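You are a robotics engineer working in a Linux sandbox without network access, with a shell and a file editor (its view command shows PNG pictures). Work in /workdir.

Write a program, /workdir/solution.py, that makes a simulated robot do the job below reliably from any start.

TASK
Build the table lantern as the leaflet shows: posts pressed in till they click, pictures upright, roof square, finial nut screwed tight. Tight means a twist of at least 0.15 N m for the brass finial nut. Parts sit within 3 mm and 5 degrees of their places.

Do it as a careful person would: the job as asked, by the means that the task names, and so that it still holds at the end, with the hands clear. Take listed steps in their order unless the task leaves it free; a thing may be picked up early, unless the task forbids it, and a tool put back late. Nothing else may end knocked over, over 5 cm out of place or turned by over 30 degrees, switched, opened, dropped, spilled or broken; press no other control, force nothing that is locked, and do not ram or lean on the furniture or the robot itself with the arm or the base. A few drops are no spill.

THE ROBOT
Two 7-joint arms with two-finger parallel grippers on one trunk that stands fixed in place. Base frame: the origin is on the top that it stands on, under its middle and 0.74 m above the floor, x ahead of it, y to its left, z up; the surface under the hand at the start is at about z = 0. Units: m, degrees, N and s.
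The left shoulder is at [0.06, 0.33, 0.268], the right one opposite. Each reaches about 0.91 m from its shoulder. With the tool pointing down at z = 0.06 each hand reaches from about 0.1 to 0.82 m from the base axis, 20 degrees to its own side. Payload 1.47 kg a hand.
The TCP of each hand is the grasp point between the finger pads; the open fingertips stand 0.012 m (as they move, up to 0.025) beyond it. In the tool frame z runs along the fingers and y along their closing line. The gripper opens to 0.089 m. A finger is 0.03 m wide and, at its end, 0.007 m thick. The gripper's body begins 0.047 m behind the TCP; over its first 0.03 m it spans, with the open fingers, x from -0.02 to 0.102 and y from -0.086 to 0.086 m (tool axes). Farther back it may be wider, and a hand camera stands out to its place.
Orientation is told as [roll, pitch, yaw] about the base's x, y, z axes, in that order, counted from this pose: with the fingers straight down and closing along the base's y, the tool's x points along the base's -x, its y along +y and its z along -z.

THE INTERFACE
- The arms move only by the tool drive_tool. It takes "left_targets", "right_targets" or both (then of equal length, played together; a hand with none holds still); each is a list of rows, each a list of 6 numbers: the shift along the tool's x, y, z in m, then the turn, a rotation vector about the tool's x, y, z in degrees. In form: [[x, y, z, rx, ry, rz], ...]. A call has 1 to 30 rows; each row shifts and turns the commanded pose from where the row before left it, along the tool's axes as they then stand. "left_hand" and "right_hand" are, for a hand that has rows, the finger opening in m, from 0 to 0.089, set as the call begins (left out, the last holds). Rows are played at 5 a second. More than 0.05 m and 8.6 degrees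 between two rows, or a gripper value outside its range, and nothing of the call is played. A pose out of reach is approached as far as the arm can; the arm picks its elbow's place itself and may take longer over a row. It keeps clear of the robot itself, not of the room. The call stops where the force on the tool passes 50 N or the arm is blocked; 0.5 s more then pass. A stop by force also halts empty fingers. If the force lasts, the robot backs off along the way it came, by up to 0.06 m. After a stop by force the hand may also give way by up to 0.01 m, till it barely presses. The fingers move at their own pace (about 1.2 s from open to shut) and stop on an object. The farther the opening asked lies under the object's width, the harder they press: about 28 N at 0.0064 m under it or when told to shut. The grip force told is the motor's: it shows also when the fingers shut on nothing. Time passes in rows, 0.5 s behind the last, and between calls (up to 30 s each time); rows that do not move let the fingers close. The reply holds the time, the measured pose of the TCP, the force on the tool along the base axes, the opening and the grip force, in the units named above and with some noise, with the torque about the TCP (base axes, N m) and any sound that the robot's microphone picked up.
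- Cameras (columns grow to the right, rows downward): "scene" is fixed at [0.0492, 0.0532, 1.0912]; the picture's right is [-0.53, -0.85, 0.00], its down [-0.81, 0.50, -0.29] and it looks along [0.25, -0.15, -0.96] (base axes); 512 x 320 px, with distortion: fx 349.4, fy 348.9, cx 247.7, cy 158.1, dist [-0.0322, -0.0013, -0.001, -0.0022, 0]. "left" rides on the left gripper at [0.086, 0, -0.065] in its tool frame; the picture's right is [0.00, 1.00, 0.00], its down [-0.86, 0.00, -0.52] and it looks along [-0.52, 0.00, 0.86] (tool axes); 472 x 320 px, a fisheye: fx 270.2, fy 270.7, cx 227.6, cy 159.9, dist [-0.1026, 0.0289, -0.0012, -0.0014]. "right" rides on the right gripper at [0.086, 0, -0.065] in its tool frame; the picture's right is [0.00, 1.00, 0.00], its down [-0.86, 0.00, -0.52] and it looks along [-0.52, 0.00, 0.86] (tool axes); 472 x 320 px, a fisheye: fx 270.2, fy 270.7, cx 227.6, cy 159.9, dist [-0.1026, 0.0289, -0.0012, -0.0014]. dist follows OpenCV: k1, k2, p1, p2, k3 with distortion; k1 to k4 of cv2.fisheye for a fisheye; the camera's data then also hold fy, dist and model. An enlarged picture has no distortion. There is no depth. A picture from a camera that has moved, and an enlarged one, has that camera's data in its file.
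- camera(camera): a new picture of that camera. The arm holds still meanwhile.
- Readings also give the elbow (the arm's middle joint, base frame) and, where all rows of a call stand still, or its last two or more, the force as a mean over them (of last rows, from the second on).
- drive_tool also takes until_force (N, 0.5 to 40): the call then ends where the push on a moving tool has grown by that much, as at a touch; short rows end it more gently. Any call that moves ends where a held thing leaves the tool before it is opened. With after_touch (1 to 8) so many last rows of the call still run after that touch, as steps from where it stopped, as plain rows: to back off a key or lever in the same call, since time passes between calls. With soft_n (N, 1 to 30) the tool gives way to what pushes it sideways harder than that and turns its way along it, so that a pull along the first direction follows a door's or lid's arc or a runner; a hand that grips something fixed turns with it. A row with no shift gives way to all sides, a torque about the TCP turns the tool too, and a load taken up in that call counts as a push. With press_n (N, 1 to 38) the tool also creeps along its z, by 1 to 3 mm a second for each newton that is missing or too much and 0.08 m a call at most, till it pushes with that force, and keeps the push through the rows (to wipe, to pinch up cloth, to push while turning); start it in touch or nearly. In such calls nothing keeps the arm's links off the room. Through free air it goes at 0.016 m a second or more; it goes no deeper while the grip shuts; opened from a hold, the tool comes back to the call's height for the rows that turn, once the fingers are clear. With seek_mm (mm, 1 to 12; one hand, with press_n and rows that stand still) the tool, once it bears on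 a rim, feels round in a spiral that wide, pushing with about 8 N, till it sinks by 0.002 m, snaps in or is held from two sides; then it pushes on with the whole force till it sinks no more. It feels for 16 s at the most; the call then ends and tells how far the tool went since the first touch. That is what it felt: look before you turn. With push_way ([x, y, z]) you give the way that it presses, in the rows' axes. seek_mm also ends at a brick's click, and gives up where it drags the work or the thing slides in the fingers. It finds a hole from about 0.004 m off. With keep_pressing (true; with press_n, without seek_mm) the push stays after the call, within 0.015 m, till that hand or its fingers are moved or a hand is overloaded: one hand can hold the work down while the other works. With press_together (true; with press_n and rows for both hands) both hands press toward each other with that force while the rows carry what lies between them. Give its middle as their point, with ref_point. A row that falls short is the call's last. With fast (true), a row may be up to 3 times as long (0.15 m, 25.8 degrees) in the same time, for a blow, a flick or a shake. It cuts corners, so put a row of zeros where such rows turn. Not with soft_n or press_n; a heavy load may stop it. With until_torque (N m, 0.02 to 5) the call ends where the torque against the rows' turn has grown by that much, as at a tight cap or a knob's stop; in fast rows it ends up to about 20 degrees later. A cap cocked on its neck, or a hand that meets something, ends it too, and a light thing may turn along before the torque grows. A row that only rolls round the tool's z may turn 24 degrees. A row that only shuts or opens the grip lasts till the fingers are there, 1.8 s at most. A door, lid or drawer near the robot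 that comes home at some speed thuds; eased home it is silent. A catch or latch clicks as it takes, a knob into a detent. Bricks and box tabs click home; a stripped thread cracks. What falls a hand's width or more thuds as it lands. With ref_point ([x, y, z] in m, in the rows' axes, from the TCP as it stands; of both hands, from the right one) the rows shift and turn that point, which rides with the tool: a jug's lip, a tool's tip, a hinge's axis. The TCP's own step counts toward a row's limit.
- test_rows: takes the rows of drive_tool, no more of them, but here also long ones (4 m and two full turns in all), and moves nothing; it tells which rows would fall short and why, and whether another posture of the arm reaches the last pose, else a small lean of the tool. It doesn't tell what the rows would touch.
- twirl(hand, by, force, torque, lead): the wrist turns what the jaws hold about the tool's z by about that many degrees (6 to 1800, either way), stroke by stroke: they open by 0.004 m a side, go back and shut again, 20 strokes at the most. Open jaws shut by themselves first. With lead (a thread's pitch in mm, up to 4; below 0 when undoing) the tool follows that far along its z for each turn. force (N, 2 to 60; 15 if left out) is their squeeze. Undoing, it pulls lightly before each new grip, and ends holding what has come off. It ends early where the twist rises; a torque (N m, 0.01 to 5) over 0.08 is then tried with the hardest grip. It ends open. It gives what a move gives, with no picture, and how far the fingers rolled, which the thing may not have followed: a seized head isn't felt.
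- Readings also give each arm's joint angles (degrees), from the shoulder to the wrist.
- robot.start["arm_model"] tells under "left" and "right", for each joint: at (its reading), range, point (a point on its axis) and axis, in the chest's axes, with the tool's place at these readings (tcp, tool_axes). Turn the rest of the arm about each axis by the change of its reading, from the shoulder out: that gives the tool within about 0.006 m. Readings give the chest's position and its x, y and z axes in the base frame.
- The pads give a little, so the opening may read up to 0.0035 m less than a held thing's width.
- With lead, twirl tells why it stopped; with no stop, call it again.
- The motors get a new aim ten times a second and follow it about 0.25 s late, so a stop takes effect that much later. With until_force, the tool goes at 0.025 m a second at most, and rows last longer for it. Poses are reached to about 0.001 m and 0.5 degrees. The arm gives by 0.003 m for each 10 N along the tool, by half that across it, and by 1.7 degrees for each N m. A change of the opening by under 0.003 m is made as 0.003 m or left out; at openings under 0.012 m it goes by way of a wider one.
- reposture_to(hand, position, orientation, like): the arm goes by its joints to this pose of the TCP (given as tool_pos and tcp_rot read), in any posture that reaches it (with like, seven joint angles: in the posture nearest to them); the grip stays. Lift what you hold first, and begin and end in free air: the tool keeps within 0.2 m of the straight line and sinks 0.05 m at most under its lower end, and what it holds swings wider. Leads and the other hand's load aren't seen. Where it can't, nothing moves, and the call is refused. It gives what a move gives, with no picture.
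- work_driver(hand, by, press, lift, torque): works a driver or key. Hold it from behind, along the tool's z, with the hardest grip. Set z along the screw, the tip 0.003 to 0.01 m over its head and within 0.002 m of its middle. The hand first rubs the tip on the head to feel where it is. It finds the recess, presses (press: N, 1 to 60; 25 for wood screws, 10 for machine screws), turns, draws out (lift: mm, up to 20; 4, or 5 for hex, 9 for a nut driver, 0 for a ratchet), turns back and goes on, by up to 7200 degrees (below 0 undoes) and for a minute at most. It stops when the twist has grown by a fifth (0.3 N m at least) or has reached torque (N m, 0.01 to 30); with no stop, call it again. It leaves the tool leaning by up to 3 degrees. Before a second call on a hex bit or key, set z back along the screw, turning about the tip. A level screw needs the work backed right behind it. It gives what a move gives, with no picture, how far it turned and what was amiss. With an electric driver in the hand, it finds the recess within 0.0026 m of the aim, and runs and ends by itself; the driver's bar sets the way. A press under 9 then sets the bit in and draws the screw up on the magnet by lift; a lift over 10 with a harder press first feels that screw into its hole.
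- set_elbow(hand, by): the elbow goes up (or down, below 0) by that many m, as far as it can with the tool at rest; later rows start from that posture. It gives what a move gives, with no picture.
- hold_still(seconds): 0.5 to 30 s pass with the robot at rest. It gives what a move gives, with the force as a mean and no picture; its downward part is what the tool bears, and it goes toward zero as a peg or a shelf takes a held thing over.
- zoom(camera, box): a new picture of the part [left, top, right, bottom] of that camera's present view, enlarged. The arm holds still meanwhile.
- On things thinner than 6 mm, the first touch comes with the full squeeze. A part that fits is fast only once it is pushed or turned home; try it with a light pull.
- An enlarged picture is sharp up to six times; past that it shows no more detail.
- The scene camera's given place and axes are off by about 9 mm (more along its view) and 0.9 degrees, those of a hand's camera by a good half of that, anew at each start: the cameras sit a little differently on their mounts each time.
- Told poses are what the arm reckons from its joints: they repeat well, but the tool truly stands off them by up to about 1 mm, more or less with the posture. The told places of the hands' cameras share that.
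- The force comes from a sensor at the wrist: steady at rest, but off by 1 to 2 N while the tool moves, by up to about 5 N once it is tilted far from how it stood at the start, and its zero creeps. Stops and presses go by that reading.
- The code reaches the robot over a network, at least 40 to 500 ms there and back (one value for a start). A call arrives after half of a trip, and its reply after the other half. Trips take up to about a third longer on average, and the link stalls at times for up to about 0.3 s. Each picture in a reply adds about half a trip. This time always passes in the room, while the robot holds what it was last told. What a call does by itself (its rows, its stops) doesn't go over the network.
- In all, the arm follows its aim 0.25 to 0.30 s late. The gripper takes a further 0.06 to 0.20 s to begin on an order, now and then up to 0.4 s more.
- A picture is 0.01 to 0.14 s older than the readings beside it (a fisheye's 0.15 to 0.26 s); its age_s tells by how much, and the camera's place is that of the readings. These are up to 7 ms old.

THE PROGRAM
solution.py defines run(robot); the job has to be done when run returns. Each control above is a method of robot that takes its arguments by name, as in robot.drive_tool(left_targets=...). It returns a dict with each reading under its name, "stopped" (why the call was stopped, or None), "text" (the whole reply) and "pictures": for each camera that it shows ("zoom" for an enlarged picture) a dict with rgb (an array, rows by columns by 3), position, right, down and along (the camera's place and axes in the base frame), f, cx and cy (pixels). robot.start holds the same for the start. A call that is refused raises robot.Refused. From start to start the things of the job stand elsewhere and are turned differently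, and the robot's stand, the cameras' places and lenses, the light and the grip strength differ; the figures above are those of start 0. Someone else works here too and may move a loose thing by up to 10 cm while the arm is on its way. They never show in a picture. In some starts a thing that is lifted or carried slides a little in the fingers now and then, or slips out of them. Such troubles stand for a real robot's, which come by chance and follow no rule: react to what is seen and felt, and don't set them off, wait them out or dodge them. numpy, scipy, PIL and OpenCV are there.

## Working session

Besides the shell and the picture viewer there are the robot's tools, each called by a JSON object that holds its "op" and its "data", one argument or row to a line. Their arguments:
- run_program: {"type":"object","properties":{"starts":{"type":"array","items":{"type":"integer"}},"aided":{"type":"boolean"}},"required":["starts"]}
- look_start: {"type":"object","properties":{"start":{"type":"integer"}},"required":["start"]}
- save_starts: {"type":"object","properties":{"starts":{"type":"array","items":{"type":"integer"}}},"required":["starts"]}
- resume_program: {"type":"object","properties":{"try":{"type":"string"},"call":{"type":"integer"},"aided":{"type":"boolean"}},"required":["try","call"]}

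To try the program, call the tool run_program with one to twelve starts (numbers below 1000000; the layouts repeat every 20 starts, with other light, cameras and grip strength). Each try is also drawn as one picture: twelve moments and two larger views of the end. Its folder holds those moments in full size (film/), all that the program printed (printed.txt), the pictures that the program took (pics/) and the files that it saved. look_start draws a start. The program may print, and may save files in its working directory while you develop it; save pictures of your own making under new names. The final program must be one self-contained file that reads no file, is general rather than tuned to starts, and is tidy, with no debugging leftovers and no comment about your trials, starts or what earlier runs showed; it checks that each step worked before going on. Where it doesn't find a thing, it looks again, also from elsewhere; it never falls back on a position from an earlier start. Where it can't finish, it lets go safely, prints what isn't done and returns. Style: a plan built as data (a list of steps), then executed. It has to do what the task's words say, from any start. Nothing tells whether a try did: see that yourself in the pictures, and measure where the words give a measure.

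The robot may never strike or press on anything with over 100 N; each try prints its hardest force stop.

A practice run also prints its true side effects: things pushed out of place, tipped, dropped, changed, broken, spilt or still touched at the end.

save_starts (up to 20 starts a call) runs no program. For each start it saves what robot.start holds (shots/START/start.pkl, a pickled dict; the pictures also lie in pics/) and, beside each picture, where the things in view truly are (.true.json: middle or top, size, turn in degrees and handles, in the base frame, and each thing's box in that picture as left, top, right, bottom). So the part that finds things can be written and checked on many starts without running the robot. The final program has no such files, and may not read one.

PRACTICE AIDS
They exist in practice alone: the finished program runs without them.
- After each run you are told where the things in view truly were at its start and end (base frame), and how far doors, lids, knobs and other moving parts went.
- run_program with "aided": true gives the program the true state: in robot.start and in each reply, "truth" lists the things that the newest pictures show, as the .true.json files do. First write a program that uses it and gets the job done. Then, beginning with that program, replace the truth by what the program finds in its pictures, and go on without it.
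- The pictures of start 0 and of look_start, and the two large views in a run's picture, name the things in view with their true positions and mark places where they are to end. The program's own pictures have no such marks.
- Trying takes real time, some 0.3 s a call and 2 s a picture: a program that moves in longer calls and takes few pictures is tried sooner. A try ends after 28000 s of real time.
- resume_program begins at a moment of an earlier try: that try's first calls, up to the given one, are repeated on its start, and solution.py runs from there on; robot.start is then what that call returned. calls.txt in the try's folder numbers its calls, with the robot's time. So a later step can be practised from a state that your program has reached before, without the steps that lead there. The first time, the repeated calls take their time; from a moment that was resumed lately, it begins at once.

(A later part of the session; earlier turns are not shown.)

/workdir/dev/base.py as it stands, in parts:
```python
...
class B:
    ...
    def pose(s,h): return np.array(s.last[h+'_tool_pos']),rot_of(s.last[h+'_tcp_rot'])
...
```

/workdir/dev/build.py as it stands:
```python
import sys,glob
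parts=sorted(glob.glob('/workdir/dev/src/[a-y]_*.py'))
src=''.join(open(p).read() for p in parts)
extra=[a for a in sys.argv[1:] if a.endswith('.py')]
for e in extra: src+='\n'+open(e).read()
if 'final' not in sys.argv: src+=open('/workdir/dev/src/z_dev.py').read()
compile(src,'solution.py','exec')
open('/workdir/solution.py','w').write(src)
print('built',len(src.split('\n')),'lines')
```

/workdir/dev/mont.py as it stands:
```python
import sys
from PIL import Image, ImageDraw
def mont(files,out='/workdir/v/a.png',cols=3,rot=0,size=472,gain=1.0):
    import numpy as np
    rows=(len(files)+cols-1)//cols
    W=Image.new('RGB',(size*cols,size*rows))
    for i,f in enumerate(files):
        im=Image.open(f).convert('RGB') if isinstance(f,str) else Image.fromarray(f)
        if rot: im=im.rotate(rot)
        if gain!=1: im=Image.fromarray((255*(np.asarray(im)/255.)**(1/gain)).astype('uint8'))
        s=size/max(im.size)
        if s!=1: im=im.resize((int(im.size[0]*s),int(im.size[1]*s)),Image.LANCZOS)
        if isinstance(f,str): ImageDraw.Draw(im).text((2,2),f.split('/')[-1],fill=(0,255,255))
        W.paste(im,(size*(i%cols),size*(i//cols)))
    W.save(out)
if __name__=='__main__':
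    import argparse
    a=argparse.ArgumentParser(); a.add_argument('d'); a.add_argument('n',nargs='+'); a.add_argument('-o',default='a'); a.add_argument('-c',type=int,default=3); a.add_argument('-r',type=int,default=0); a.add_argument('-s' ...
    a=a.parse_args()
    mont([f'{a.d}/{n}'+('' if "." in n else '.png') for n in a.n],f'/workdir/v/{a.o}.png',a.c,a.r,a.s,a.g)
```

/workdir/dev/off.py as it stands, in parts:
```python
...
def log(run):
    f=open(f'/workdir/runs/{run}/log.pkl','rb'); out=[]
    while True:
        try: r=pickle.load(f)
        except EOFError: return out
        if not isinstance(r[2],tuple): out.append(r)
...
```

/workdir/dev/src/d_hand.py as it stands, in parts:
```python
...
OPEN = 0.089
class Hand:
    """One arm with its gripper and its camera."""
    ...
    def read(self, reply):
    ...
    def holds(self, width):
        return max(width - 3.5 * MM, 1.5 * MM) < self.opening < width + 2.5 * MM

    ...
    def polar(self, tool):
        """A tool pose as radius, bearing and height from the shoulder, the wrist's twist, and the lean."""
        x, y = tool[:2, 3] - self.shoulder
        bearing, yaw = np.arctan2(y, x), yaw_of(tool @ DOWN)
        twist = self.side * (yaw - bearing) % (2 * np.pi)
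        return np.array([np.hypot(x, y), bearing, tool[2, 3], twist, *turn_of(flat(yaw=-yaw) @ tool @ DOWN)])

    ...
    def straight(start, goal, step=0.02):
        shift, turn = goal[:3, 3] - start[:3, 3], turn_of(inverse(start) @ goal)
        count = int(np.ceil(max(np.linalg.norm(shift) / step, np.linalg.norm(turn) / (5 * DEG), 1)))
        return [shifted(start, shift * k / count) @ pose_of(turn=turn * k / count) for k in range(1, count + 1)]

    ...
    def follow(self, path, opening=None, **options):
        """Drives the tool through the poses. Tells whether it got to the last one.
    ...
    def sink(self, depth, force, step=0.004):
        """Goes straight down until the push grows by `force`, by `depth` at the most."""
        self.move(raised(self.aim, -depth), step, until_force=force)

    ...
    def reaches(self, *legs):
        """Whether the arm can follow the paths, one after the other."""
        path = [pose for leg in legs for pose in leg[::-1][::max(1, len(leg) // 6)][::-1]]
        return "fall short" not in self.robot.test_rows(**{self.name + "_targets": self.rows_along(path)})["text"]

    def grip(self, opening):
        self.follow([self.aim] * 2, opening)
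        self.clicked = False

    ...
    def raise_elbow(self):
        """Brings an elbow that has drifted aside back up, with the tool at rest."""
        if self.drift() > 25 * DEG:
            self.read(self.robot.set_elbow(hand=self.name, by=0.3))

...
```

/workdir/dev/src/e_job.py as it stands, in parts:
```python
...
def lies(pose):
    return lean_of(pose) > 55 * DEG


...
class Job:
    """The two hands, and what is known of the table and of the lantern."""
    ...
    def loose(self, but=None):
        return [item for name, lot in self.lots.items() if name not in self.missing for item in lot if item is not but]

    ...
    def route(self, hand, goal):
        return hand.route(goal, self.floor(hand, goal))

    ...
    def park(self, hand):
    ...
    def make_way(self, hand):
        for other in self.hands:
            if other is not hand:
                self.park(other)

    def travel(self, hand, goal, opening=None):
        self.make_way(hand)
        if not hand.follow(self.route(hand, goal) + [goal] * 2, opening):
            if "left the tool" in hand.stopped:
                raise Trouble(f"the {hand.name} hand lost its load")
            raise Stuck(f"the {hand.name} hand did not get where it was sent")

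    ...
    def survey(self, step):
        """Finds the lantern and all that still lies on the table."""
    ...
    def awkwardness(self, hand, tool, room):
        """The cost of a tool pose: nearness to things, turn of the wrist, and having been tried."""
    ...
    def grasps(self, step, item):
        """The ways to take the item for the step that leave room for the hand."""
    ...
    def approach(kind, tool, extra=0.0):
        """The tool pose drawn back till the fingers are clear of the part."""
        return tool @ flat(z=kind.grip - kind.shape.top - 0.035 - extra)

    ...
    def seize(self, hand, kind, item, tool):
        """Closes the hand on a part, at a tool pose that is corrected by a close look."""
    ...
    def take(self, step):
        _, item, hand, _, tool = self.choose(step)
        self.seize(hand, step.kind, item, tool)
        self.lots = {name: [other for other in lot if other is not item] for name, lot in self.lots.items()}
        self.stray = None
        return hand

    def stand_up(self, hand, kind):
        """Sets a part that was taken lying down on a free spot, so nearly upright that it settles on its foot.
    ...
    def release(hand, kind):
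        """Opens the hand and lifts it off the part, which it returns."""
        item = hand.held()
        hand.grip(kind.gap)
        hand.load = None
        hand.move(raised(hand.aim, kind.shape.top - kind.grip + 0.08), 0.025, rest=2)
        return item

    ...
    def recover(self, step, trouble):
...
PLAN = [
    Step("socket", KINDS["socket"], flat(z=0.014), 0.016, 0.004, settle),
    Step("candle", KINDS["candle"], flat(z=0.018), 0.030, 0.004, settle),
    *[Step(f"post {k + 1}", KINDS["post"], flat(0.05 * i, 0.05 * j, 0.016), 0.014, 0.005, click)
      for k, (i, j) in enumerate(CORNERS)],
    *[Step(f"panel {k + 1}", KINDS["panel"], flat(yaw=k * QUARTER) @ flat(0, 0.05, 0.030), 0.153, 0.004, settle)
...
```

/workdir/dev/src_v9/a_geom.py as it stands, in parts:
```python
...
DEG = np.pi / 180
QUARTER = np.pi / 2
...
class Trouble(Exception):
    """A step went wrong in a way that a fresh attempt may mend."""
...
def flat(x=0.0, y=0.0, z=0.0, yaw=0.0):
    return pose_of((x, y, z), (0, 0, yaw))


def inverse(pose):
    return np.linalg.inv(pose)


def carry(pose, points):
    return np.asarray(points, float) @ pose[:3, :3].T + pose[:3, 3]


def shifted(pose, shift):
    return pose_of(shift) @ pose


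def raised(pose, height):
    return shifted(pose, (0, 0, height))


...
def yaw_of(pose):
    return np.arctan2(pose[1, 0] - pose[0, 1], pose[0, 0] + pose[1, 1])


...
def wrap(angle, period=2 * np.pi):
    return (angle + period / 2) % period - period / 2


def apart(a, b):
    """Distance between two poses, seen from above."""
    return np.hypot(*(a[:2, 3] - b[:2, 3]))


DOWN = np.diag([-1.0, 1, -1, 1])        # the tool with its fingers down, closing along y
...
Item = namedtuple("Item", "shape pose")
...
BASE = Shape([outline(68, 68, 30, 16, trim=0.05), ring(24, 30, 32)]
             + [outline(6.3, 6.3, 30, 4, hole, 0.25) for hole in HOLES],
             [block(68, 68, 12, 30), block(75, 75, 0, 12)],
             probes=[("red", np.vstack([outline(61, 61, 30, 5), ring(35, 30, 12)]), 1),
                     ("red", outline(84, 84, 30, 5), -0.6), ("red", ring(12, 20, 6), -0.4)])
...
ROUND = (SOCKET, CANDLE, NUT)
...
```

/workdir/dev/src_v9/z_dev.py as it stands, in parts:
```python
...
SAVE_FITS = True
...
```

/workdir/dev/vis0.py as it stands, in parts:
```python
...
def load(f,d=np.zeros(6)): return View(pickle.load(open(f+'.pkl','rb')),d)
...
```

```bash
cd /workdir; cat > dev/m16.py <<'EOF'

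# ---- dev: rearranges the table into a new layout, then runs the real program on it
import random as _random
from scipy.spatial import cKDTree as _KD
_real_run = run
def _rim(shape, pose):
    p = carry(pose, shape.points)[:, :2]; h = p[ConvexHull(p).vertices]
    return np.vstack([np.linspace(a, b, int(np.hypot(*(a - b)) / .004) + 2) for a, b in zip(h, np.roll(h, 1, 0))])
def _gap(a, b):
    A, B = _rim(*a), _rim(*b)
    if cv2.pointPolygonTest(A.astype('float32'), tuple(map(float, B.mean(0))), False) > 0 or cv2.pointPolygonTest(B.astype('float32'), tuple(map(float, A.mean(0))), False) > 0: return 0
    return _KD(A).query(B)[0].min()
RANGE = dict(base=(.17, .47, -.26, .02), frame=(.06, .36, -.58, -.37), roof=(.37, .67, -.65, -.36), small=(.09, .54, -.24, .40),
             posts=(.30, .50, -.02, .22), panels=(.24, .45, -.41, -.17))
def shuffle(robot):
    job = Job(robot)
    for hand in job.hands[::-1]: job.park(hand)
    for k in range(3):
        try: job.survey(PLAN[0]); break
        except Trouble as t: print(' shuffle', t)
    rnd = _random.Random(int(np.sum(robot.start['pictures']['scene']['rgb'], dtype=np.int64)))
    def things(): return {'base': Item(BASE, job.base), **{n: l[0] for n, l in job.lots.items() if l}}
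    def free(name, pose, margin):
        T = things(); return all(_gap(Item(T[name].shape, pose), o) >= margin for n, o in T.items() if n != name)
    def sample(name, drag):
        x0, x1, y0, y1 = RANGE.get(name, RANGE['small']); now = things()[name].pose; good = []
        for _ in range(400):
            yaw = yaw_of(now)
            if name in ('posts', 'panels'):
                mean = -90 * DEG if name == 'posts' else -90 * DEG
                yaw += wrap(mean + rnd.gauss(0, 20 * DEG) - yaw, np.pi)
            elif not drag: yaw = rnd.uniform(0, 6.28)
            p = flat(rnd.uniform(x0, x1), rnd.uniform(y0, y1), 0, yaw)
            if min(np.hypot(*(p[:2, 3] - h.shoulder)) for h in job.hands) < .135 or np.hypot(*p[:2, 3]) < .10 + things()[name].shape.radius * .6: continue
            if min(np.hypot(*(p[:2, 3] - h.shoulder)) for h in job.hands) > .61: continue
            if name == 'roof' and p[1, 3] - .1 < job.right - .01: continue
            if not free(name, p, .022 if name in RANGE else .026): continue
            if drag and not all(free(name, q, .008) for q in Hand.straight(now, p, .02)): continue
            good.append(p)
            if len(good) >= (6 if drag else 1): break
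        return max(good, key=lambda p: apart(p, now)) if good else None
    def lift(name):
        step = next(s for s in PLAN if s.kind.name == name); target = sample(name, False)
        if target is None: return
        step = step._replace(seat=inverse(job.base) @ raised(target, .03), loose=-1)
        for attempt in range(4):
            try:
                job.tried = []
                if not job.surveyed: job.survey(step)
                hand = next((h for h in job.hands if h.load), None) or job.take(step)
                if lies(hand.origin): job.stand_up(hand, step.kind); continue
                hand.move(raised(hand.aim, 0.03), 0.008)
                obstacles = job.obstacles([target], .3)
                tools = [target @ flat(yaw=a) @ inverse(hand.load.pose) for a in np.arange(0, 6.28, 15 * DEG if step.kind.shape in ROUND else QUARTER)]
                tools.sort(key=lambda t: job.awkwardness(hand, t, hand.room(t, step.kind.gap, obstacles)))
                tool = next((t for t in tools[:8] if hand.room(t, step.kind.gap, obstacles) > .003 and hand.reaches(job.route(hand, raised(t, .04)), [t])), None)
                if tool is None: target = hand.origin; tool = target @ inverse(hand.load.pose)
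                job.travel(hand, raised(tool, .04)); hand.sink(.06, 4)
                if not hand.holds(step.kind.width): raise Trouble('slipped')
                item = job.release(hand, step.kind); job.lots[name] = [Item(item.shape, flat(*item.pose[:2, 3], 0, yaw_of(item.pose)))]; return
            except Trouble as t:
                print(' shuffle', name, t); job.recover(step, t)
    def drag_base():
        target = sample('base', True)
        if target is None: return
        way = Hand.straight(job.base, target, .01); obstacles = np.vstack([carry(p, s.skin) for s, p in job.loose()]); best = []
        for hand in job.hands:
            for yaw in np.arange(0, 6.28, 15 * DEG):
                tools = [flat(*q[:2, 3], .045, yaw) @ DOWN for q in [job.base] + way]
                room = min(hand.room(t, .016, obstacles) for t in tools[::3] + tools[-1:])
                if room > .008: best.append((max(job.awkwardness(hand, t, room) + .05 * hand.polar(t)[0] for t in (tools[0], tools[-1])), hand, tools))
        for c, hand, tools in sorted(best, key=lambda b: b[0])[:4]:
            job.make_way(hand); hand.grip(.016)
            if np.isfinite(c) and hand.reaches(job.route(hand, raised(tools[0], .03)), tools):
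                job.travel(hand, raised(tools[0], .03))
                if hand.move(tools[0], .01, until_force=6):
                    hand.follow(tools[1:]); job.base = flat(*hand.pose[:2, 3], 0, yaw_of(job.base))
                    back = tools[0][:3, 3] - tools[-1][:3, 3]; hand.move(shifted(hand.aim, back / np.linalg.norm(back) * .003))
                hand.move(raised(hand.aim, .06)); return
    def drag_holder(name):
        target = sample(name, True)
        if target is None: return
        step = next(s for s in PLAN if s.kind.name == name[:-1]); lot = job.lots[name]; now = lot[0].pose
        step = step._replace(seat=inverse(job.base) @ raised(target, .03), loose=-1); job.tried = []
        for g in sorted((g for it in lot[2:4] for g in job.grasps(step, it) if not g.penalty), key=lambda g: g.cost)[:5]:
            hand = g.hand; tools = [q @ inverse(now) @ g.tool for q in Hand.straight(now, target, .008)]
            job.make_way(hand); hand.raise_elbow(); hand.grip(step.kind.gap)
            if 25 * DEG < hand.polar(tools[-1])[3] < 335 * DEG and hand.reaches(job.route(hand, job.approach(step.kind, g.tool, .04)), [g.tool], tools):
                job.seize(hand, step.kind, g.item, g.tool); start = hand.aim
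                hand.follow([q @ inverse(now) @ start for q in Hand.straight(now, target, .008)])
                move = hand.aim @ inverse(start); job.release(hand, step.kind)
                job.lots[name] = [Item(s, move @ p) for s, p in lot]; return
    order = ['socket', 'candle', 'nut', 'frame', 'roof']; rnd.shuffle(order); big = ['posts', 'base', 'panels']; rnd.shuffle(big)
    for name in order[:2] + big + order[2:]:
        try: drag_base() if name == 'base' else drag_holder(name) if name in big else lift(name)
        except Trouble as t: print(' shuffle', name, t); job.surveyed = False
        if not job.surveyed:
            with contextlib.suppress(Trouble): job.survey(PLAN[0])
    for hand in job.hands: job.park(hand); hand.grip(OPEN)
    print('LAYOUT', *[f"{n[:4]} {i.pose[0,3]*100:.0f},{i.pose[1,3]*100:.0f}" for n, i in things().items()])
    return job
def run(robot):
    global SAVE_FITS
    old = shuffle(robot); now = robot.hold_still(seconds=0.5); init = Hand.__init__
    def again(self, robot, name): init(self, robot, name); self.read(now); self.aim = self.pose
    Hand.__init__ = again
    print('=== REAL at call', robot.n)
    _real_run(robot)
EOF
python3 dev/build.py dev/m16.py
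```

```text
built 1753 lines
```

{"op": "run_program", "data": {
  "starts": [300,301,302,303],
  "aided": true
}}

```text
start 300: the program ran to its end; ended at 1012 s after 451 calls; force stops 0; side effects: none; picture: runs/039_start300/film.png
truly, at the start (base frame, m): lantern base middle [0.31, -0.115, 0.015], turned -53.0 degrees; painted panel middle [0.257, -0.303, 0.076], turned -92.0 degrees; painted panel middle [0.301, -0.304, 0.076], turned -92.0 degrees; painted panel middle [0.349, -0.306, 0.076], turned -92.0 degrees; painted panel middle [0.397, -0.307, 0.076], turned -92.0 degrees; brass candle socket middle [0.498, -0.036, 0.017], turned 4.0 degrees; battery candle middle [0.488, 0.114, 0.04], turned -23.0 degrees; lantern top frame middle [0.193, -0.49, 0.036], turned -171.0 degrees; lantern roof middle [0.457, -0.538, 0.022], turned -109.0 degrees; lantern post middle [0.37, 0.244, 0.092], turned -79.0 degrees; lantern post middle [0.379, 0.195, 0.092], turned -79.0 degrees; lantern post middle [0.389, 0.146, 0.092], turned -79.0 degrees; lantern post middle [0.399, 0.097, 0.092], turned -79.0 degrees; brass finial nut middle [0.212, 0.21, 0.015], turned -138.0 degrees; post holder middle [0.384, 0.171, 0.011], turned -79.0 degrees; panel holder middle [0.327, -0.305, 0.015], turned -92.0 degrees
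truly, at the end (base frame, m): lantern base middle [0.226, -0.081, 0.015], turned -51.0 degrees; painted panel middle [0.195, -0.042, 0.1], turned -141.0 degrees; painted panel middle [0.187, -0.112, 0.1], turned -51.0 degrees; painted panel middle [0.258, -0.12, 0.1], turned -141.0 degrees; painted panel middle [0.265, -0.049, 0.1], turned -51.0 degrees; brass candle socket middle [0.226, -0.082, 0.031], turned 44.0 degrees; battery candle middle [0.227, -0.081, 0.059], turned -34.0 degrees; lantern top frame middle [0.226, -0.081, 0.206], turned -50.0 degrees; lantern roof middle [0.227, -0.081, 0.208], turned -50.0 degrees; lantern post middle [0.296, -0.088, 0.1], turned -141.0 degrees; lantern post middle [0.219, -0.151, 0.1], turned -141.0 degrees; lantern post middle [0.156, -0.074, 0.1], turned -51.0 degrees; lantern post middle [0.233, -0.011, 0.1], turned -51.0 degrees; brass finial nut middle [0.226, -0.081, 0.245], turned -164.0 degrees
LAYOUT base 20,-7 leaf 66,-9 pane 40,-18 post 34,4 fram 11,-58 roof 52,-44 cand 18,-22 sock 22,20 nut 15,13
The lantern is built.
cpu 136

start 301: the program ran to its end; ended at 2202 s after 898 calls; force stops 0; side effects: none; picture: runs/039_start301/film.png
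truly, at the start (base frame, m): lantern base middle [0.414, -0.15, 0.015], turned 124.0 degrees; painted panel middle [0.238, -0.329, 0.076], turned -90.0 degrees; painted panel middle [0.282, -0.329, 0.076], turned -90.0 degrees; painted panel middle [0.33, -0.329, 0.076], turned -90.0 degrees; painted panel middle [0.378, -0.329, 0.076], turned -90.0 degrees; brass candle socket middle [0.243, -0.222, 0.017], turned -66.0 degrees; battery candle middle [0.503, 0.024, 0.04], turned -121.0 degrees; lantern top frame middle [0.338, -0.557, 0.036], turned -175.0 degrees; lantern roof middle [0.545, -0.512, 0.022], turned 51.0 degrees; lantern post middle [0.4, 0.19, 0.092], turned -102.0 degrees; lantern post middle [0.39, 0.141, 0.092], turned -102.0 degrees; lantern post middle [0.38, 0.092, 0.092], turned -102.0 degrees; lantern post middle [0.37, 0.043, 0.092], turned -102.0 degrees; brass finial nut middle [0.142, -0.082, 0.015], turned -127.0 degrees; post holder middle [0.385, 0.116, 0.011], turned -102.0 degrees; panel holder middle [0.308, -0.329, 0.015], turned -90.0 degrees
truly, at the end (base frame, m): lantern base middle [0.27, 0.007, 0.015], turned 130.0 degrees; painted panel middle [0.238, 0.046, 0.1], turned -140.0 degrees; painted panel middle [0.232, -0.025, 0.1], turned -50.0 degrees; painted panel middle [0.308, 0.04, 0.1], turned -50.0 degrees; lantern top frame middle [0.27, 0.007, 0.206], turned -139.0 degrees; lantern roof middle [0.27, 0.007, 0.208], turned 131.0 degrees; lantern post middle [0.264, -0.063, 0.1], turned -140.0 degrees; lantern post middle [0.34, 0.001, 0.1], turned -50.0 degrees; lantern post middle [0.2, 0.014, 0.1], turned -139.0 degrees; lantern post middle [0.276, 0.078, 0.1], turned -140.0 degrees; brass finial nut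 middle [0.27, 0.007, 0.245], turned -54.0 degrees; panel holder middle [0.375, -0.375, 0.015], turned -113.0 degrees; red tape gun middle [0.284, 0.834, 0.029], turned 10.0 degrees
LAYOUT base 25,1 leaf 66,-17 pane 38,-38 post 46,21 fram 33,-53 roof 59,-52 cand 33,39 sock 54,23 nut 49,2
socket: the fingers met something on the way to the socket
post 1: the post was not found
post 1: the post was not found
post 3: the post is not where it was
post 4: the post is not where it was
post 4: the post is not where it was
post 4: the post is not where it was
post 4: the post is not where it was
roof: the roof slipped out of the fingers
roof: no roof is within reach
roof: no roof is within reach
roof: no roof is within reach
The lantern is built.
cpu 1105

start 302: the program ran to its end; ended at 1423 s after 565 calls; force stops 0; side effects: none; picture: runs/039_start302/film.png
truly, at the start (base frame, m): lantern base middle [0.343, -0.06, 0.015], turned -86.0 degrees; painted panel middle [0.227, -0.251, 0.076], turned -96.0 degrees; painted panel middle [0.271, -0.256, 0.076], turned -96.0 degrees; painted panel middle [0.319, -0.261, 0.076], turned -96.0 degrees; painted panel middle [0.367, -0.266, 0.076], turned -96.0 degrees; brass candle socket middle [0.127, 0.18, 0.017], turned -43.0 degrees; battery candle middle [0.442, -0.193, 0.04], turned -90.0 degrees; lantern top frame middle [0.249, -0.447, 0.036], turned 160.0 degrees; lantern roof middle [0.565, -0.435, 0.022], turned -126.0 degrees; lantern post middle [0.423, 0.258, 0.092], turned -61.0 degrees; lantern post middle [0.447, 0.214, 0.092], turned -61.0 degrees; lantern post middle [0.472, 0.171, 0.092], turned -61.0 degrees; lantern post middle [0.497, 0.127, 0.092], turned -61.0 degrees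; brass finial nut middle [0.428, 0.378, 0.015], turned -27.0 degrees; post holder middle [0.46, 0.192, 0.011], turned -61.0 degrees; panel holder middle [0.297, -0.258, 0.015], turned -96.0 degrees
truly, at the end (base frame, m): lantern base middle [0.239, -0.002, 0.015], turned -82.0 degrees; painted panel middle [0.247, -0.052, 0.1], turned 8.0 degrees; painted panel middle [0.288, 0.005, 0.1], turned -82.0 degrees; painted panel middle [0.232, 0.048, 0.1], turned 8.0 degrees; painted panel middle [0.19, -0.01, 0.1], turned -81.0 degrees; brass candle socket middle [0.24, -0.002, 0.031], turned -30.0 degrees; battery candle middle [0.24, -0.002, 0.059], turned -69.0 degrees; lantern top frame middle [0.239, -0.003, 0.206], turned -81.0 degrees; lantern roof middle [0.239, -0.004, 0.208], turned 3.0 degrees; lantern post middle [0.197, -0.059, 0.1], turned -82.0 degrees; lantern post middle [0.296, -0.045, 0.1], turned -82.0 degrees; lantern post middle [0.282, 0.054, 0.1], turned -172.0 degrees; lantern post middle [0.183, 0.04, 0.1], turned -171.0 degrees; brass finial nut middle [0.239, -0.003, 0.245], turned -79.0 degrees
LAYOUT base 24,-0 leaf 66,-5 pane 41,-27 post 48,11 fram 31,-45 roof 56,-60 cand 32,24 sock 54,31 nut 38,2
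The lantern is built.
cpu 594

start 303: the program ran to its end; ended at 1262 s after 504 calls; force stops 0; side effects: none; picture: runs/039_start303/film.png
truly, at the start (base frame, m): lantern base middle [0.284, -0.016, 0.015], turned -130.0 degrees; painted panel middle [0.231, -0.211, 0.076], turned -90.0 degrees; painted panel middle [0.275, -0.211, 0.076], turned -90.0 degrees; painted panel middle [0.323, -0.211, 0.076], turned -90.0 degrees; painted panel middle [0.371, -0.211, 0.076], turned -90.0 degrees; brass candle socket middle [0.38, 0.204, 0.017], turned 70.0 degrees; battery candle middle [0.304, 0.338, 0.04], turned -99.0 degrees; lantern top frame middle [0.297, -0.44, 0.036], turned 104.0 degrees; lantern roof middle [0.603, -0.381, 0.022], turned 5.0 degrees; lantern post middle [0.496, 0.263, 0.092], turned -100.0 degrees; lantern post middle [0.487, 0.214, 0.092], turned -100.0 degrees; lantern post middle [0.479, 0.165, 0.092], turned -100.0 degrees; lantern post middle [0.47, 0.116, 0.092], turned -100.0 degrees; brass finial nut middle [0.123, 0.125, 0.015], turned 123.0 degrees; post holder middle [0.483, 0.19, 0.011], turned -100.0 degrees; panel holder middle [0.301, -0.211, 0.015], turned -90.0 degrees
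truly, at the end (base frame, m): lantern base middle [0.354, -0.018, 0.015], turned -131.0 degrees; painted panel middle [0.386, 0.02, 0.1], turned -41.0 degrees; painted panel middle [0.321, -0.055, 0.1], turned -41.0 degrees; painted panel middle [0.393, -0.051, 0.1], turned -131.0 degrees; painted panel middle [0.316, 0.015, 0.1], turned -131.0 degrees; battery candle middle [0.355, -0.018, 0.059], turned -149.0 degrees; lantern top frame middle [0.354, -0.018, 0.206], turned -130.0 degrees; lantern roof middle [0.354, -0.018, 0.208], turned 50.0 degrees; lantern post middle [0.348, 0.052, 0.1], turned -130.0 degrees; lantern post middle [0.424, -0.013, 0.1], turned -130.0 degrees; lantern post middle [0.283, -0.024, 0.1], turned -130.0 degrees; lantern post middle [0.359, -0.089, 0.1], turned -130.0 degrees; brass finial nut middle [0.354, -0.018, 0.245], turned 170.0 degrees
LAYOUT base 38,-2 leaf 66,-0 pane 45,-26 post 49,14 fram 26,-49 roof 65,-46 cand 28,-12 sock 35,20 nut 38,37
top frame: the right hand lost its load
The lantern is built.
cpu 196
```

```bash
cd /workdir; sed -n '/=== REAL/,$p' runs/039_start301/dev.txt | grep -v "^  #" | cut -c1-200 | sed -n 1,150p | grep -v "fit [0-9]* BASE \[" ; grep -h "shuffle" runs/039_*/dev.txt
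```

```text
=== REAL at call 154
=== state s0 at call 154
STEP socket
    find BASE 1 1.51 [269.7 6.9 0.0 | [0. 0.] yaw -140.4] moved 270
CAL left [ 1.1  -3.25 -3.61] [-0.46  0.18 -0.51] [270.9 8.3 0.0 | [0. 0.] yaw -139.9]
CAL right [-1.42  3.24  5.15] [0.29 0.73 0.2 ] [270.1 7.5 0.0 | [0. 0.] yaw -140.1]
    find LEAFLET 1 1.62 [654.7 -170.1 0.0 | [0. 0.] yaw -1.0] moved 676
    find PANEL 5 1.53 [375.9 -375.3 0.0 | [0. 0.] yaw 66.6] moved 531
    find POST 5 0.91 [463.1 196.5 0.0 | [0. 0.] yaw -60.2] moved 503
    find FRAME 1 1.68 [333.7 -531.1 0.0 | [0. 0.] yaw 148.9] moved 627
    find ROOF 1 1.64 [589.4 -519.2 0.0 | [0. 0.] yaw 97.9] moved 785
    find CANDLE 1 1.56 [324.6 392.3 0.0 | [0. 0.] yaw 0.0] moved 509
    find SOCKET 1 1.02 [540.9 226.3 0.0 | [0. 0.] yaw 0.0] moved 586
    find NUT 1 1.75 [492.0 22.1 0.0 | [0. 0.] yaw 0.0] moved 493
    chose left [540.9 226.3 40.5 | [0. 0.] yaw 60.0] pen 0 polar [ 0.49 72.17] room 1160.0 cost 31.9
    fit 205 SOCKET [539.4 225.4 0.0 | [0. 0.] yaw 0.0] d=[-1.5 -0.9  0. ] [0. 0. 0.] score 0.97 n 115
socket: the fingers met something on the way to the socket
=== state r207 at call 207
    find BASE 1 1.77 [270.4 7.7 0.0 | [0. 0.] yaw -140.1] moved 0
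    find LEAFLET 1 1.68 [654.4 -164.1 0.0 | [0. 0.] yaw -0.9] moved 6
    find PANEL 5 1.45 [375.3 -375.2 0.0 | [0. 0.] yaw 67.3] moved 1
    find POST 5 0.72 [464.2 195.4 0.0 | [0. 0.] yaw -59.6] moved 504
    find FRAME 1 1.59 [333.6 -531.6 0.0 | [0. 0.] yaw 149.0] moved 0
    find ROOF 1 1.68 [589.9 -519.4 0.0 | [0. 0.] yaw 98.2] moved 1
    find CANDLE 1 1.63 [324.9 392.3 0.0 | [0. 0.] yaw 0.0] moved 0
    find SOCKET 1 1.38 [540.3 225.9 0.0 | [0. 0.] yaw 0.0] moved 1
    find NUT 1 1.81 [491.9 21.1 0.0 | [0. 0.] yaw 0.0] moved 1
    chose left [540.3 225.9 40.5 | [0. 0.] yaw 150.0] pen 0 polar [  0.49 162.23] room 1157.0 cost 27.4
    fit 238 SOCKET [538.1 226.6 0.0 | [0. 0.] yaw 0.0] d=[-2.2  0.7  0. ] [0. 0. 0.] score 0.93 n 115
    fit 245 SOCK [272.0 7.3 65.5 | [0. 0.] yaw 100.3] d=[-0.2 -1.2  6.2] [ 0.  0. -0.] score 0.91 n 103
    in hand moved [ 0.2 -0.6 -0.8] [0. 0. 0.]
    touch [0.6 -0.0 0.5 | [0. 0.] yaw 0.1]
    touch [0.6 -0.0 0.5 | [0. 0.] yaw 0.1]
    fit 252 SOCKET [272.0 7.8 14.0 | [0. 0.] yaw -49.8] d=[ 0.9  0.3 -0. ] [ 0.  0. -0.] score 0.91 n 90
=== state s1 at call 252
STEP candle
    chose left [324.9 392.3 60.0 | [0. 0.] yaw 165.0] pen 0 polar [  0.27 151.76] room 1139.9 cost 19.4
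    fit 257 CANDLE [325.1 393.8 0.0 | [0. 0.] yaw 0.0] d=[0.2 1.4 0. ] [0. 0. 0.] score 0.79 n 112
    fit 264 CAND [272.6 9.2 78.0 | [-0.1 -0.1] yaw 100.2] d=[ 0.9 -1.2  5.7] [ 0.  0. -0.] score 0.92 n 92
    in hand moved [-0.9 -0.6  4.4] [-0.  0.  0.]
    fit 265 BASE+SOCK [271.7 7.5 -0.0 | [0. 0.] yaw -139.6] d=[ 0.2  0.9 -0. ] [0.  0.  0.2] score 0.87 n 179
    touch [0.2 0.2 0.1 | [ 0.2 -0.1] yaw -0.2]
    touch [0.4 0.3 0.1 | [0.1 0.1] yaw -0.2]
    fit 271 CANDLE [272.3 7.1 18.0 | [0. 0.] yaw -64.6] d=[ 0.6  0.3 -0. ] [0. 0. 0.] score 0.84 n 86
=== state s2 at call 271
STEP post 1
post 1: the post was not found
=== state r271 at call 271
    find BASE+SOCK+CAND 1 1.62 [270.8 7.2 -0.0 | [0. 0.] yaw -139.9] moved 1
    find LEAFLET 1 1.70 [655.1 -166.1 0.0 | [0. 0.] yaw -1.0] moved 2
    find PANEL 5 1.63 [376.7 -374.4 0.0 | [0. 0.] yaw 66.9] moved 2
    find POST 5 0.95 [463.1 196.0 0.0 | [0. 0.] yaw -59.6] moved 503
    find FRAME 1 1.66 [333.8 -530.9 0.0 | [0. 0.] yaw -31.1] moved 1
    find ROOF 1 1.71 [589.5 -520.2 0.0 | [0. 0.] yaw 98.1] moved 1
    find NUT 1 1.81 [493.4 19.7 0.0 | [0. 0.] yaw 0.0] moved 2
post 1: the post was not found
=== state r298 at call 298
    find BASE+SOCK+CAND 1 1.66 [270.8 7.3 0.0 | [0. 0.] yaw -140.0] moved 0
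    find LEAFLET 1 1.71 [654.4 -164.1 0.0 | [0. 0.] yaw -0.9] moved 2
    find PANEL 5 1.37 [375.9 -374.9 0.0 | [0. 0.] yaw 67.0] moved 1
    find POST 5 1.03 [463.7 196.7 0.0 | [0. 0.] yaw -59.7] moved 504
    find FRAME 1 1.72 [334.0 -531.2 0.0 | [0. 0.] yaw -31.2] moved 0
    find ROOF 1 1.68 [590.0 -519.2 0.0 | [0. 0.] yaw 98.0] moved 1
    find NUT 1 1.82 [491.4 20.3 0.0 | [0. 0.] yaw 0.0] moved 2
    chose left [426.5 260.0 142.0 | [0. 0.] yaw 120.3] pen 0 polar [  0.37 131.11] room 12.7 cost 26.1
    fit 331 POST [426.1 260.6 8.0 | [0. 0.] yaw -59.7] d=[-0.7 -0.   0. ] [ 0.  0. -0.] score 0.75 n 85
    fit 338 POST [264.7 -64.7 77.9 | [-0.2  0.5] yaw 40.0] d=[ 0.6 -1.5 18.7] [-0.   0.4  0. ] score 0.75 n 105
    in hand moved [ 0.4 -0.8 -0.7] [0. 0. 0.]
    fit 339 BASE+SOCK+CAND [270.4 7.9 -0.0 | [0. 0.] yaw -139.7] d=[-0.1 -0.8 -0. ] [0.  0.  0.3] score 0.70 n 176
    touch [-0.2 0.7 1.9 | [ 0.2 -0.1] yaw -0.3]
    touch [1.1 1.6 -12.6 | [ 0.5 -0.1] yaw -0.3]
=== state s3 at call 344
STEP post 2
    chose left [452.4 217.9 142.0 | [0. 0.] yaw 120.3] pen 0 polar [  0.41 136.23] room 10.3 cost 25.1
    fit 348 POST [451.5 218.3 8.0 | [0. 0.] yaw -59.8] d=[-0.8 -0.6  0. ] [ 0.   0.  -0.1] score 0.67 n 83
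    fit 355 POST [342.9 2.4 61.6 | [-0.   0.7] yaw 130.3] d=[ 0.4 -1.5  2.9] [ 0.   0.7 -0. ] score 0.75 n 106
    in hand moved [ 1.2 -0.7 15.3] [0. 0. 0.]
    fit 356 BASE+SOCK+CAND+POST [270.4 8.1 -0.0 | [0. 0.] yaw -139.9] d=[-0.2 -0.1 -0. ] [ 0.   0.  -0.2] score 0.77 n 168
    touch [1.1 0.3 1.1 | [-0.  -0.2] yaw 0.1]
    touch [5.4 0.8 -28.0 | [ 0.1 -0.6] yaw 0.2]
=== state s4 at call 361
STEP post 3
    chose left [473.9 176.8 142.0 | [0. 0.] yaw 120.3] pen 0 polar [  0.44 140.6 ] room 14.0 cost 23.9
    fit 365 POST [470.7 187.1 8.0 | [0. 0.] yaw -61.1] d=[-10.5   2.4   0. ] [ 0.   0.  -1.4] score 0.40 n 97
post 3: the post is not where it was
=== state r365 at call 365
    find BASE+SOCK+CAND+POST 1 1.54 [270.8 7.3 0.0 | [0. 0.] yaw -140.0] moved 1
    find LEAFLET 1 1.72 [654.8 -160.1 0.0 | [0. 0.] yaw -0.9] moved 4
    find PANEL 5 1.57 [375.9 -375.2 0.0 | [0. 0.] yaw 66.8] moved 0
    find POST 3 0.98 [464.0 195.9 0.0 | [0. 0.] yaw -59.6] moved 1
    find FRAME 1 1.58 [333.7 -531.4 0.0 | [0. 0.] yaw -30.9] moved 0
    find ROOF 1 1.68 [590.3 -519.4 0.0 | [0. 0.] yaw 98.1] moved 0
    find NUT 1 1.86 [491.8 20.3 0.0 | [0. 0.] yaw 0.0] moved 0
    chose left [501.2 132.2 142.0 | [0. 0.] yaw 120.3] pen 0 polar [  0.48 144.44] room 15.2 cost 26.6
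    fit 396 POST [501.1 132.1 8.0 | [0. 0.] yaw -61.4] d=[ 0.  -0.2  0. ] [ 0.   0.  -1.7] score 0.88 n 99
    fit 403 POST [277.0 77.0 77.8 | [0.  0.1] yaw 40.1] d=[-0.2 -1.6 18.8] [ 0.   0.1 -0. ] score 0.70 n 105
    in hand moved [ 0.4 -0.8 -0.6] [0. 0. 0.]
    fit 404 BASE+SOCK+CAND+POST [271.5 7.7 0.0 | [0. 0.] yaw -139.7] d=[-0.7  0.2  0. ] [0.  0.  0.3] score 0.68 n 192
    touch [-0.3 0.4 2.1 | [ 0.1 -0. ] yaw -0.2]
    touch [-0.3 0.4 -12.3 | [0. 0.] yaw -0.2]
=== state s5 at call 409
STEP post 4
    chose left [473.9 176.8 142.0 | [0. 0.] yaw 120.3] pen 0 polar [  0.44 140.6 ] room 96.3 cost 24.1
    fit 413 POST [471.2 186.0 8.0 | [0. 0.] yaw -59.5] d=[-9.3  2.2  0. ] [0.  0.  0.3] score 0.41 n 98
post 4: the post is not where it was
=== state r413 at call 413
    find BASE+SOCK+CAND+POST 1 1.51 [271.2 7.4 0.0 | [0. 0.] yaw -140.1] moved 0
    find LEAFLET 1 1.68 [655.4 -164.1 0.0 | [0. 0.] yaw -0.9] moved 4
    find PANEL 5 1.55 [376.3 -374.1 0.0 | [0. 0.] yaw 66.4] moved 1
    find POST 2 0.92 [463.6 195.9 0.0 | [0. 0.] yaw -59.9] moved 1
    find FRAME 1 1.62 [334.0 -530.7 0.0 | [0. 0.] yaw -31.1] moved 1
    find ROOF 1 1.70 [589.5 -519.3 0.0 | [0. 0.] yaw 98.1] moved 1
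    find NUT 1 1.88 [491.9 20.7 0.0 | [0. 0.] yaw 0.0] moved 0
    chose left [473.9 176.8 142.0 | [0. 0.] yaw -149.7] pen 0 polar [  0.44 230.6 ] room 96.3 cost 26.6
    fit 445 POST [469.9 184.8 8.0 | [0. 0.] yaw -56.2] d=[-8.9  0.5  0. ] [0.  0.  3.5] score 0.29 n 115
post 4: the post is not where it was
=== state r445 at call 445
    find BASE+SOCK+CAND+POST 1 1.47 [271.1 7.0 0.0 | [0. 0.] yaw -139.9] moved 0
    find LEAFLET 1 1.74 [654.6 -162.1 0.0 | [0. 0.] yaw -0.9] moved 2
    find PANEL 5 1.36 [375.8 -374.9 0.0 | [0. 0.] yaw 66.8] moved 1
    find POST 2 1.04 [463.8 196.3 0.0 | [0. 0.] yaw -59.9] moved 0
    find FRAME 1 1.72 [334.3 -531.2 0.0 | [0. 0.] yaw -31.2] moved 1
    find ROOF 1 1.69 [590.2 -519.1 0.0 | [0. 0.] yaw 98.1] moved 1
    find NUT 1 1.78 [493.4 19.5 0.0 | [0. 0.] yaw 0.0] moved 2
    chose left [474.2 178.9 142.0 | [0. 0.] yaw 30.1] pen 0 polar [ 0.44 50.12] room 96.3 cost 28.5
    fit 478 POST [472.0 184.7 8.0 | [0. 0.] yaw -59.7] d=[-6.2  1.   0. ] [0.  0.  0.2] score 0.24 n 99
post 4: the post is not where it was
=== state r478 at call 478
    find BASE+SOCK+CAND+POST 1 1.60 [271.0 7.2 0.0 | [0. 0.] yaw -140.0] moved 0
    find LEAFLET 1 1.68 [655.1 -164.1 0.0 | [0. 0.] yaw -0.9] moved 2
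    find PANEL 5 1.59 [375.9 -375.0 0.0 | [0. 0.] yaw 66.9] moved 0
    find POST 2 0.93 [463.8 196.2 0.0 | [0. 0.] yaw -59.8] moved 0
    find FRAME 1 1.61 [334.0 -531.5 0.0 | [0. 0.] yaw -31.1] moved 0
    find ROOF 1 1.67 [590.3 -519.3 0.0 | [0. 0.] yaw 98.1] moved 0
    find NUT 1 1.80 [493.7 19.8 0.0 | [0. 0.] yaw 0.0] moved 1
 shuffle frame the right hand lost its load
 shuffle roof the right hand lost its load
```

```bash
cd /workdir; python3 - <<'EOF'
exec(open('/workdir/dev/off.py').read())
L=log('039_start301')
for n in (205,331,365,413):
    print(n,[(t['name'][-4:],np.round(np.array(t['centre'])*1e3).tolist(),t['yaw'],t['tilt']) for t in L[n][2]['truth'] if 'post' in t['name'] or 'sock' in t['name']])
EOF
sed -n '/=== REAL/,$p' runs/039_start301/dev.txt | sed -n '/fit 205 /,/=== state/p' | cut -c1-260;  sed -n '/=== REAL/,$p' runs/039_start301/dev.txt | sed -n '/STEP roof/,$p' | grep -v "^  #.*drive\|find " | cut -c1-300 | head -90
```

```text
205 [('cket', [538.0, 225.0, 17.0], -179.0, 0), ('post', [426.0, 260.0, 92.0], -60.0, 0), ('post', [451.0, 217.0, 92.0], -60.0, 0), ('post', [471.0, 186.0, 92.0], -60.0, 10), ('post', [500.0, 130.0, 92.0], -60.0, 0), ('lder', [463.0, 196.0, 11.0], -60.0, 0)]
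331 [('cket', [271.0, 7.0, 31.0], 131.0, 0), ('post', [426.0, 260.0, 92.0], -60.0, 0), ('post', [451.0, 217.0, 92.0], -60.0, 0), ('post', [471.0, 185.0, 92.0], -60.0, 10), ('post', [501.0, 131.0, 92.0], -61.0, 0), ('lder', [463.0, 196.0, 11.0], -60.0, 0)]
365 [('cket', [271.0, 7.0, 31.0], 131.0, 0), ('post', [264.0, -63.0, 100.0], -140.0, 0), ('post', [340.0, 1.0, 100.0], -50.0, 0), ('post', [471.0, 185.0, 92.0], -60.0, 9), ('post', [501.0, 131.0, 92.0], -61.0, 0), ('lder', [463.0, 196.0, 11.0], -60.0, 0)]
413 [('cket', [271.0, 7.0, 31.0], 131.0, 0), ('post', [264.0, -63.0, 100.0], -140.0, 0), ('post', [341.0, 1.0, 100.0], -50.0, 0), ('post', [471.0, 185.0, 92.0], -60.0, 9), ('post', [277.0, 78.0, 100.0], -140.0, 0), ('lder', [463.0, 196.0, 11.0], -60.0, 0)]
    fit 205 SOCKET [539.4 225.4 0.0 | [0. 0.] yaw 0.0] d=[-1.5 -0.9  0. ] [0. 0. 0.] score 0.97 n 115
  #206 462s drive l2  p=[547.7,222.6,89.4] r=[-2.3,4.4,59.6] F=[-1.7,3.1,32.9] T=[-2.95,1.24,-0.22] o=69.9 g=0.0 J=[-7,17,18,121,-1,42,-109] 
  #207 464s drive l3 until_force=6 p=[550.4,224.3,88.0] r=[-3.0,5.6,59.6] F=[0.8,0.7,-0.1] T=[0.0,0.11,0.0] o=69.9 g=0.0 J=[-8,18,19,121,1,42,-111] stopped in row 1 (left hand): FORCE
socket: the fingers met something on the way to the socket
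=== state r207 at call 207
STEP roof
    chose right [589.6 -519.4 54.0 | [0. 0.] yaw -171.8] pen 0 polar [  0.56 152.08] room 61.9 cost 29.0
    fit 665 ROOF [590.2 -519.2 0.0 | [0. 0.] yaw 98.2] d=[ 0.1 -0.7  0. ] [ 0.   0.  -0.1] score 0.91 n 100
roof: the roof slipped out of the fingers
=== state r672 at call 672
  #673 1471s hold_ r0 seconds=1.5 p=[320.3,-53.2,329.8] r=[0.2,-0.1,-49.9] F=[-0.6,0.8,0.1] T=[-0.11,-0.1,0.01] o=0.0 g=18.0 J=[35,-20,10,120,3,80,-86] 
  #675 1477s set_e r0 by=0.3 p=[272.3,-583.1,379.8] r=[-0.1,-0.2,-146.7] F=[-0.5,0.9,0.1] T=[-0.14,-0.08,0.01] o=0.0 g=18.1 J=[-20,-30,-21,118,-11,91,-72] right hand out of reach,approached as far as the arm can: row 1
    strays ['[272.0 8.0 0.0 | [0. 0.] yaw -53.2]', '[588.0 -516.0 0.0 | [0. 0.] yaw 4.3]', '[620.0 -512.0 0.0 | [0. 0.] yaw 4.3]']
    locate 703 [269.2 -6.7 182.6 | [-0.3  1.1] yaw 40.6] tilt 1 score 0.55 n 331 cpu 90
    locate 703 [269.1 -6.8 182.2 | [-0.1  0.7] yaw 40.5] tilt 1 score 0.56 n 331 cpu 90
    locate 712 [271.0 8.0 12.0 | [-1.5  0.7] yaw -49.6] tilt 2 score 0.95 n 133 cpu 17
roof: no roof is within reach
=== state r718 at call 718
    strays ['[272.0 8.0 0.0 | [0. 0.] yaw 43.2]', '[588.0 -516.0 0.0 | [0. 0.] yaw -83.4]', '[584.0 -484.0 0.0 | [0. 0.] yaw -169.9]']
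    locate 748 [271.7 -5.9 182.7 | [1.3 4.4] yaw 41.9] tilt 5 score 0.41 n 331 cpu 94
    locate 757 [271.1 7.9 4.6 | [-2.  -0.8] yaw 40.5] tilt 2 score 1.00 n 68 cpu 7
roof: no roof is within reach
=== state r763 at call 763
    strays ['[272.0 8.0 0.0 | [0. 0.] yaw 43.2]', '[588.0 -516.0 0.0 | [0. 0.] yaw -83.4]', '[620.0 -512.0 0.0 | [0. 0.] yaw 4.3]']
    locate 793 [264.9 -5.4 181.6 | [-6.1 -5. ] yaw 38.0] tilt 8 score 0.43 n 324 cpu 105
    locate 802 [269.8 7.7 22.0 | [ 3.9 -4.4] yaw 40.7] tilt 6 score 0.86 n 134 cpu 9
roof: no roof is within reach
=== state r808 at call 808
  #823 1867s set_e r0 by=0.3 p=[271.9,-582.6,380.5] r=[0.1,-0.2,163.1] F=[-0.7,1.4,0.4] T=[-0.21,-0.11,0.0] o=88.7 g=0.1 J=[-79,-30,20,118,10,91,-44] right hand out of reach,approached as far as the arm can: row 1
    strays ['[588.0 -516.0 0.0 | [0. 0.] yaw 4.3]', '[584.0 -484.0 0.0 | [0. 0.] yaw 4.3]', '[620.0 -512.0 0.0 | [0. 0.] yaw 4.3]']
    locate 839 [269.6 -6.5 182.4 | [-0.2  2.1] yaw 40.8] tilt 2 score 0.50 n 321 cpu 99
    locate 839 [269.5 -6.3 181.6 | [0.  1.5] yaw 40.8] tilt 1 score 0.50 n 323 cpu 91
    locate 849 [589.5 -519.1 0.4 | [-0.   0.2] yaw 8.3] tilt 0 score 0.89 n 336 cpu 22
    chose right [589.7 -519.1 54.4 | [0.2 0. ] yaw 98.3] pen 0 polar [  0.56 242.01] room 82.2 cost 36.6
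    fit 859 ROOF [589.7 -519.6 0.4 | [-0.   0.2] yaw 8.2] d=[ 0.1 -0.5  0. ] [ 0.   0.  -0.2] score 0.95 n 102
  #867 2007s set_e r0 by=0.3 p=[212.8,-37.7,330.6] r=[0.0,0.0,-139.9] F=[-0.4,1.3,-0.6] T=[-0.2,-0.07,0.01] o=30.0 g=24.1 J=[31,-32,23,127,12,83,10] right hand out of reach,approached as far as the arm can: row 1
    fit 869 ROOF [208.2 -42.8 276.8 | [-0.   0.1] yaw -140.2] d=[-0.  -0.6  5.4] [ 0.  -0.  -0.3] score 0.98 n 90
    in hand moved [ 0.  -0.3  0.2] [-0.  -0.   0.3]
    fit 870 BASE+SOCK+CAND+POST+PANE+FRAM [269.4 8.2 -0.0 | [0. 0.] yaw 40.1] d=[-0.5  0.3 -0. ] [0. 0. 0.] score 0.80 n 41
    touch [-0.3 -0.3 -0.0 | [0.1 0. ] yaw 0.1]
    touch [-0.2 -0.5 -0.1 | [0.1 0. ] yaw 0.1]
    fit 877 ROOF [269.4 7.9 186.0 | [0. 0.] yaw 130.2] d=[-0.2  0.2 -0. ] [0.  0.  0.1] score 0.92 n 99
=== state s12 at call 877
STEP finial nut
  #878 2023s set_e r0 by=0.3 p=[269.4,7.4,309.8] r=[0.0,-0.1,-139.5] F=[-0.4,0.9,0.3] T=[-0.13,-0.06,0.01] o=55.3 g=0.0 J=[28,-18,26,120,8,77,10] right hand out of reach,approached as far as the arm can: row 1
    chose right [494.1 21.5 28.0 | [0. 0.] yaw -135.0] pen 0 polar [  0.56 174.  ] room 21.4 cost 28.8
    fit 882 NUT [491.4 20.0 0.0 | [0. 0.] yaw 0.0] d=[-2.6 -1.5  0. ] [0. 0. 0.] score 0.84 n 51
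    fit 889 NUT [268.6 8.3 277.0 | [-0.2  0.1] yaw -94.8] d=[-0.3 -0.5  5.8] [ 0. -0.  0.] score 0.83 n 47
    in hand moved [ 0.3 -0.2 -0.3] [-0. -0.  0.]
    fit 890 BASE+SOCK+CAND+POST+PANE+FRAM+ROOF [268.9 8.0 -0.0 | [0. 0.] yaw 40.2] d=[-0.5  0.2 -0. ] [0.  0.  0.1] score 0.87 n 104
    touch [-0.2 -0.2 6.5 | [ 0.1 -0.2] yaw -0.1]
  #893 2107s twirl r0 by=1800 force=15 torque=0.25 lead=1.0 p=[269.2,7.1,260.7] r=[-0.6,0.5,44.3] F=[-0.6,0.9,0.6] T=[-0.13,-0.09,0.0] o=39.1 g=0.1 J=[-3,-26,53,126,21,73,176] fingers rolled: 1120.0 / strokes: 7
  #894 2168s twirl r0 by=1800 force=15 torque=0.25 lead=1.0 p=[270.7,6.7,259.1] r=[0.3,0.9,43.9] F=[-0.7,0.9,0.5] T=[-0.13,-0.11,0.01] o=39.1 g=0.0 J=[-4,-26,53,126,22,73,175] fingers rolled: 900.0 / strokes: 6
  #895 2193s twirl r0 by=1800 force=15 torque=0.25 lead=1.0 p=[270.2,7.6,258.5] r=[0.8,0.4,105.4] F=[-0.3,0.9,0.4] T=[-0.13,-0.05,0.01] o=39.1 g=0.0 J=[10,-20,43,126,14,70,120] fingers rolled: 134.0 / strokes: 3 / stopped: the twist at the wrist rose to the torque asked for
The lantern is built.
cpu 1105
```

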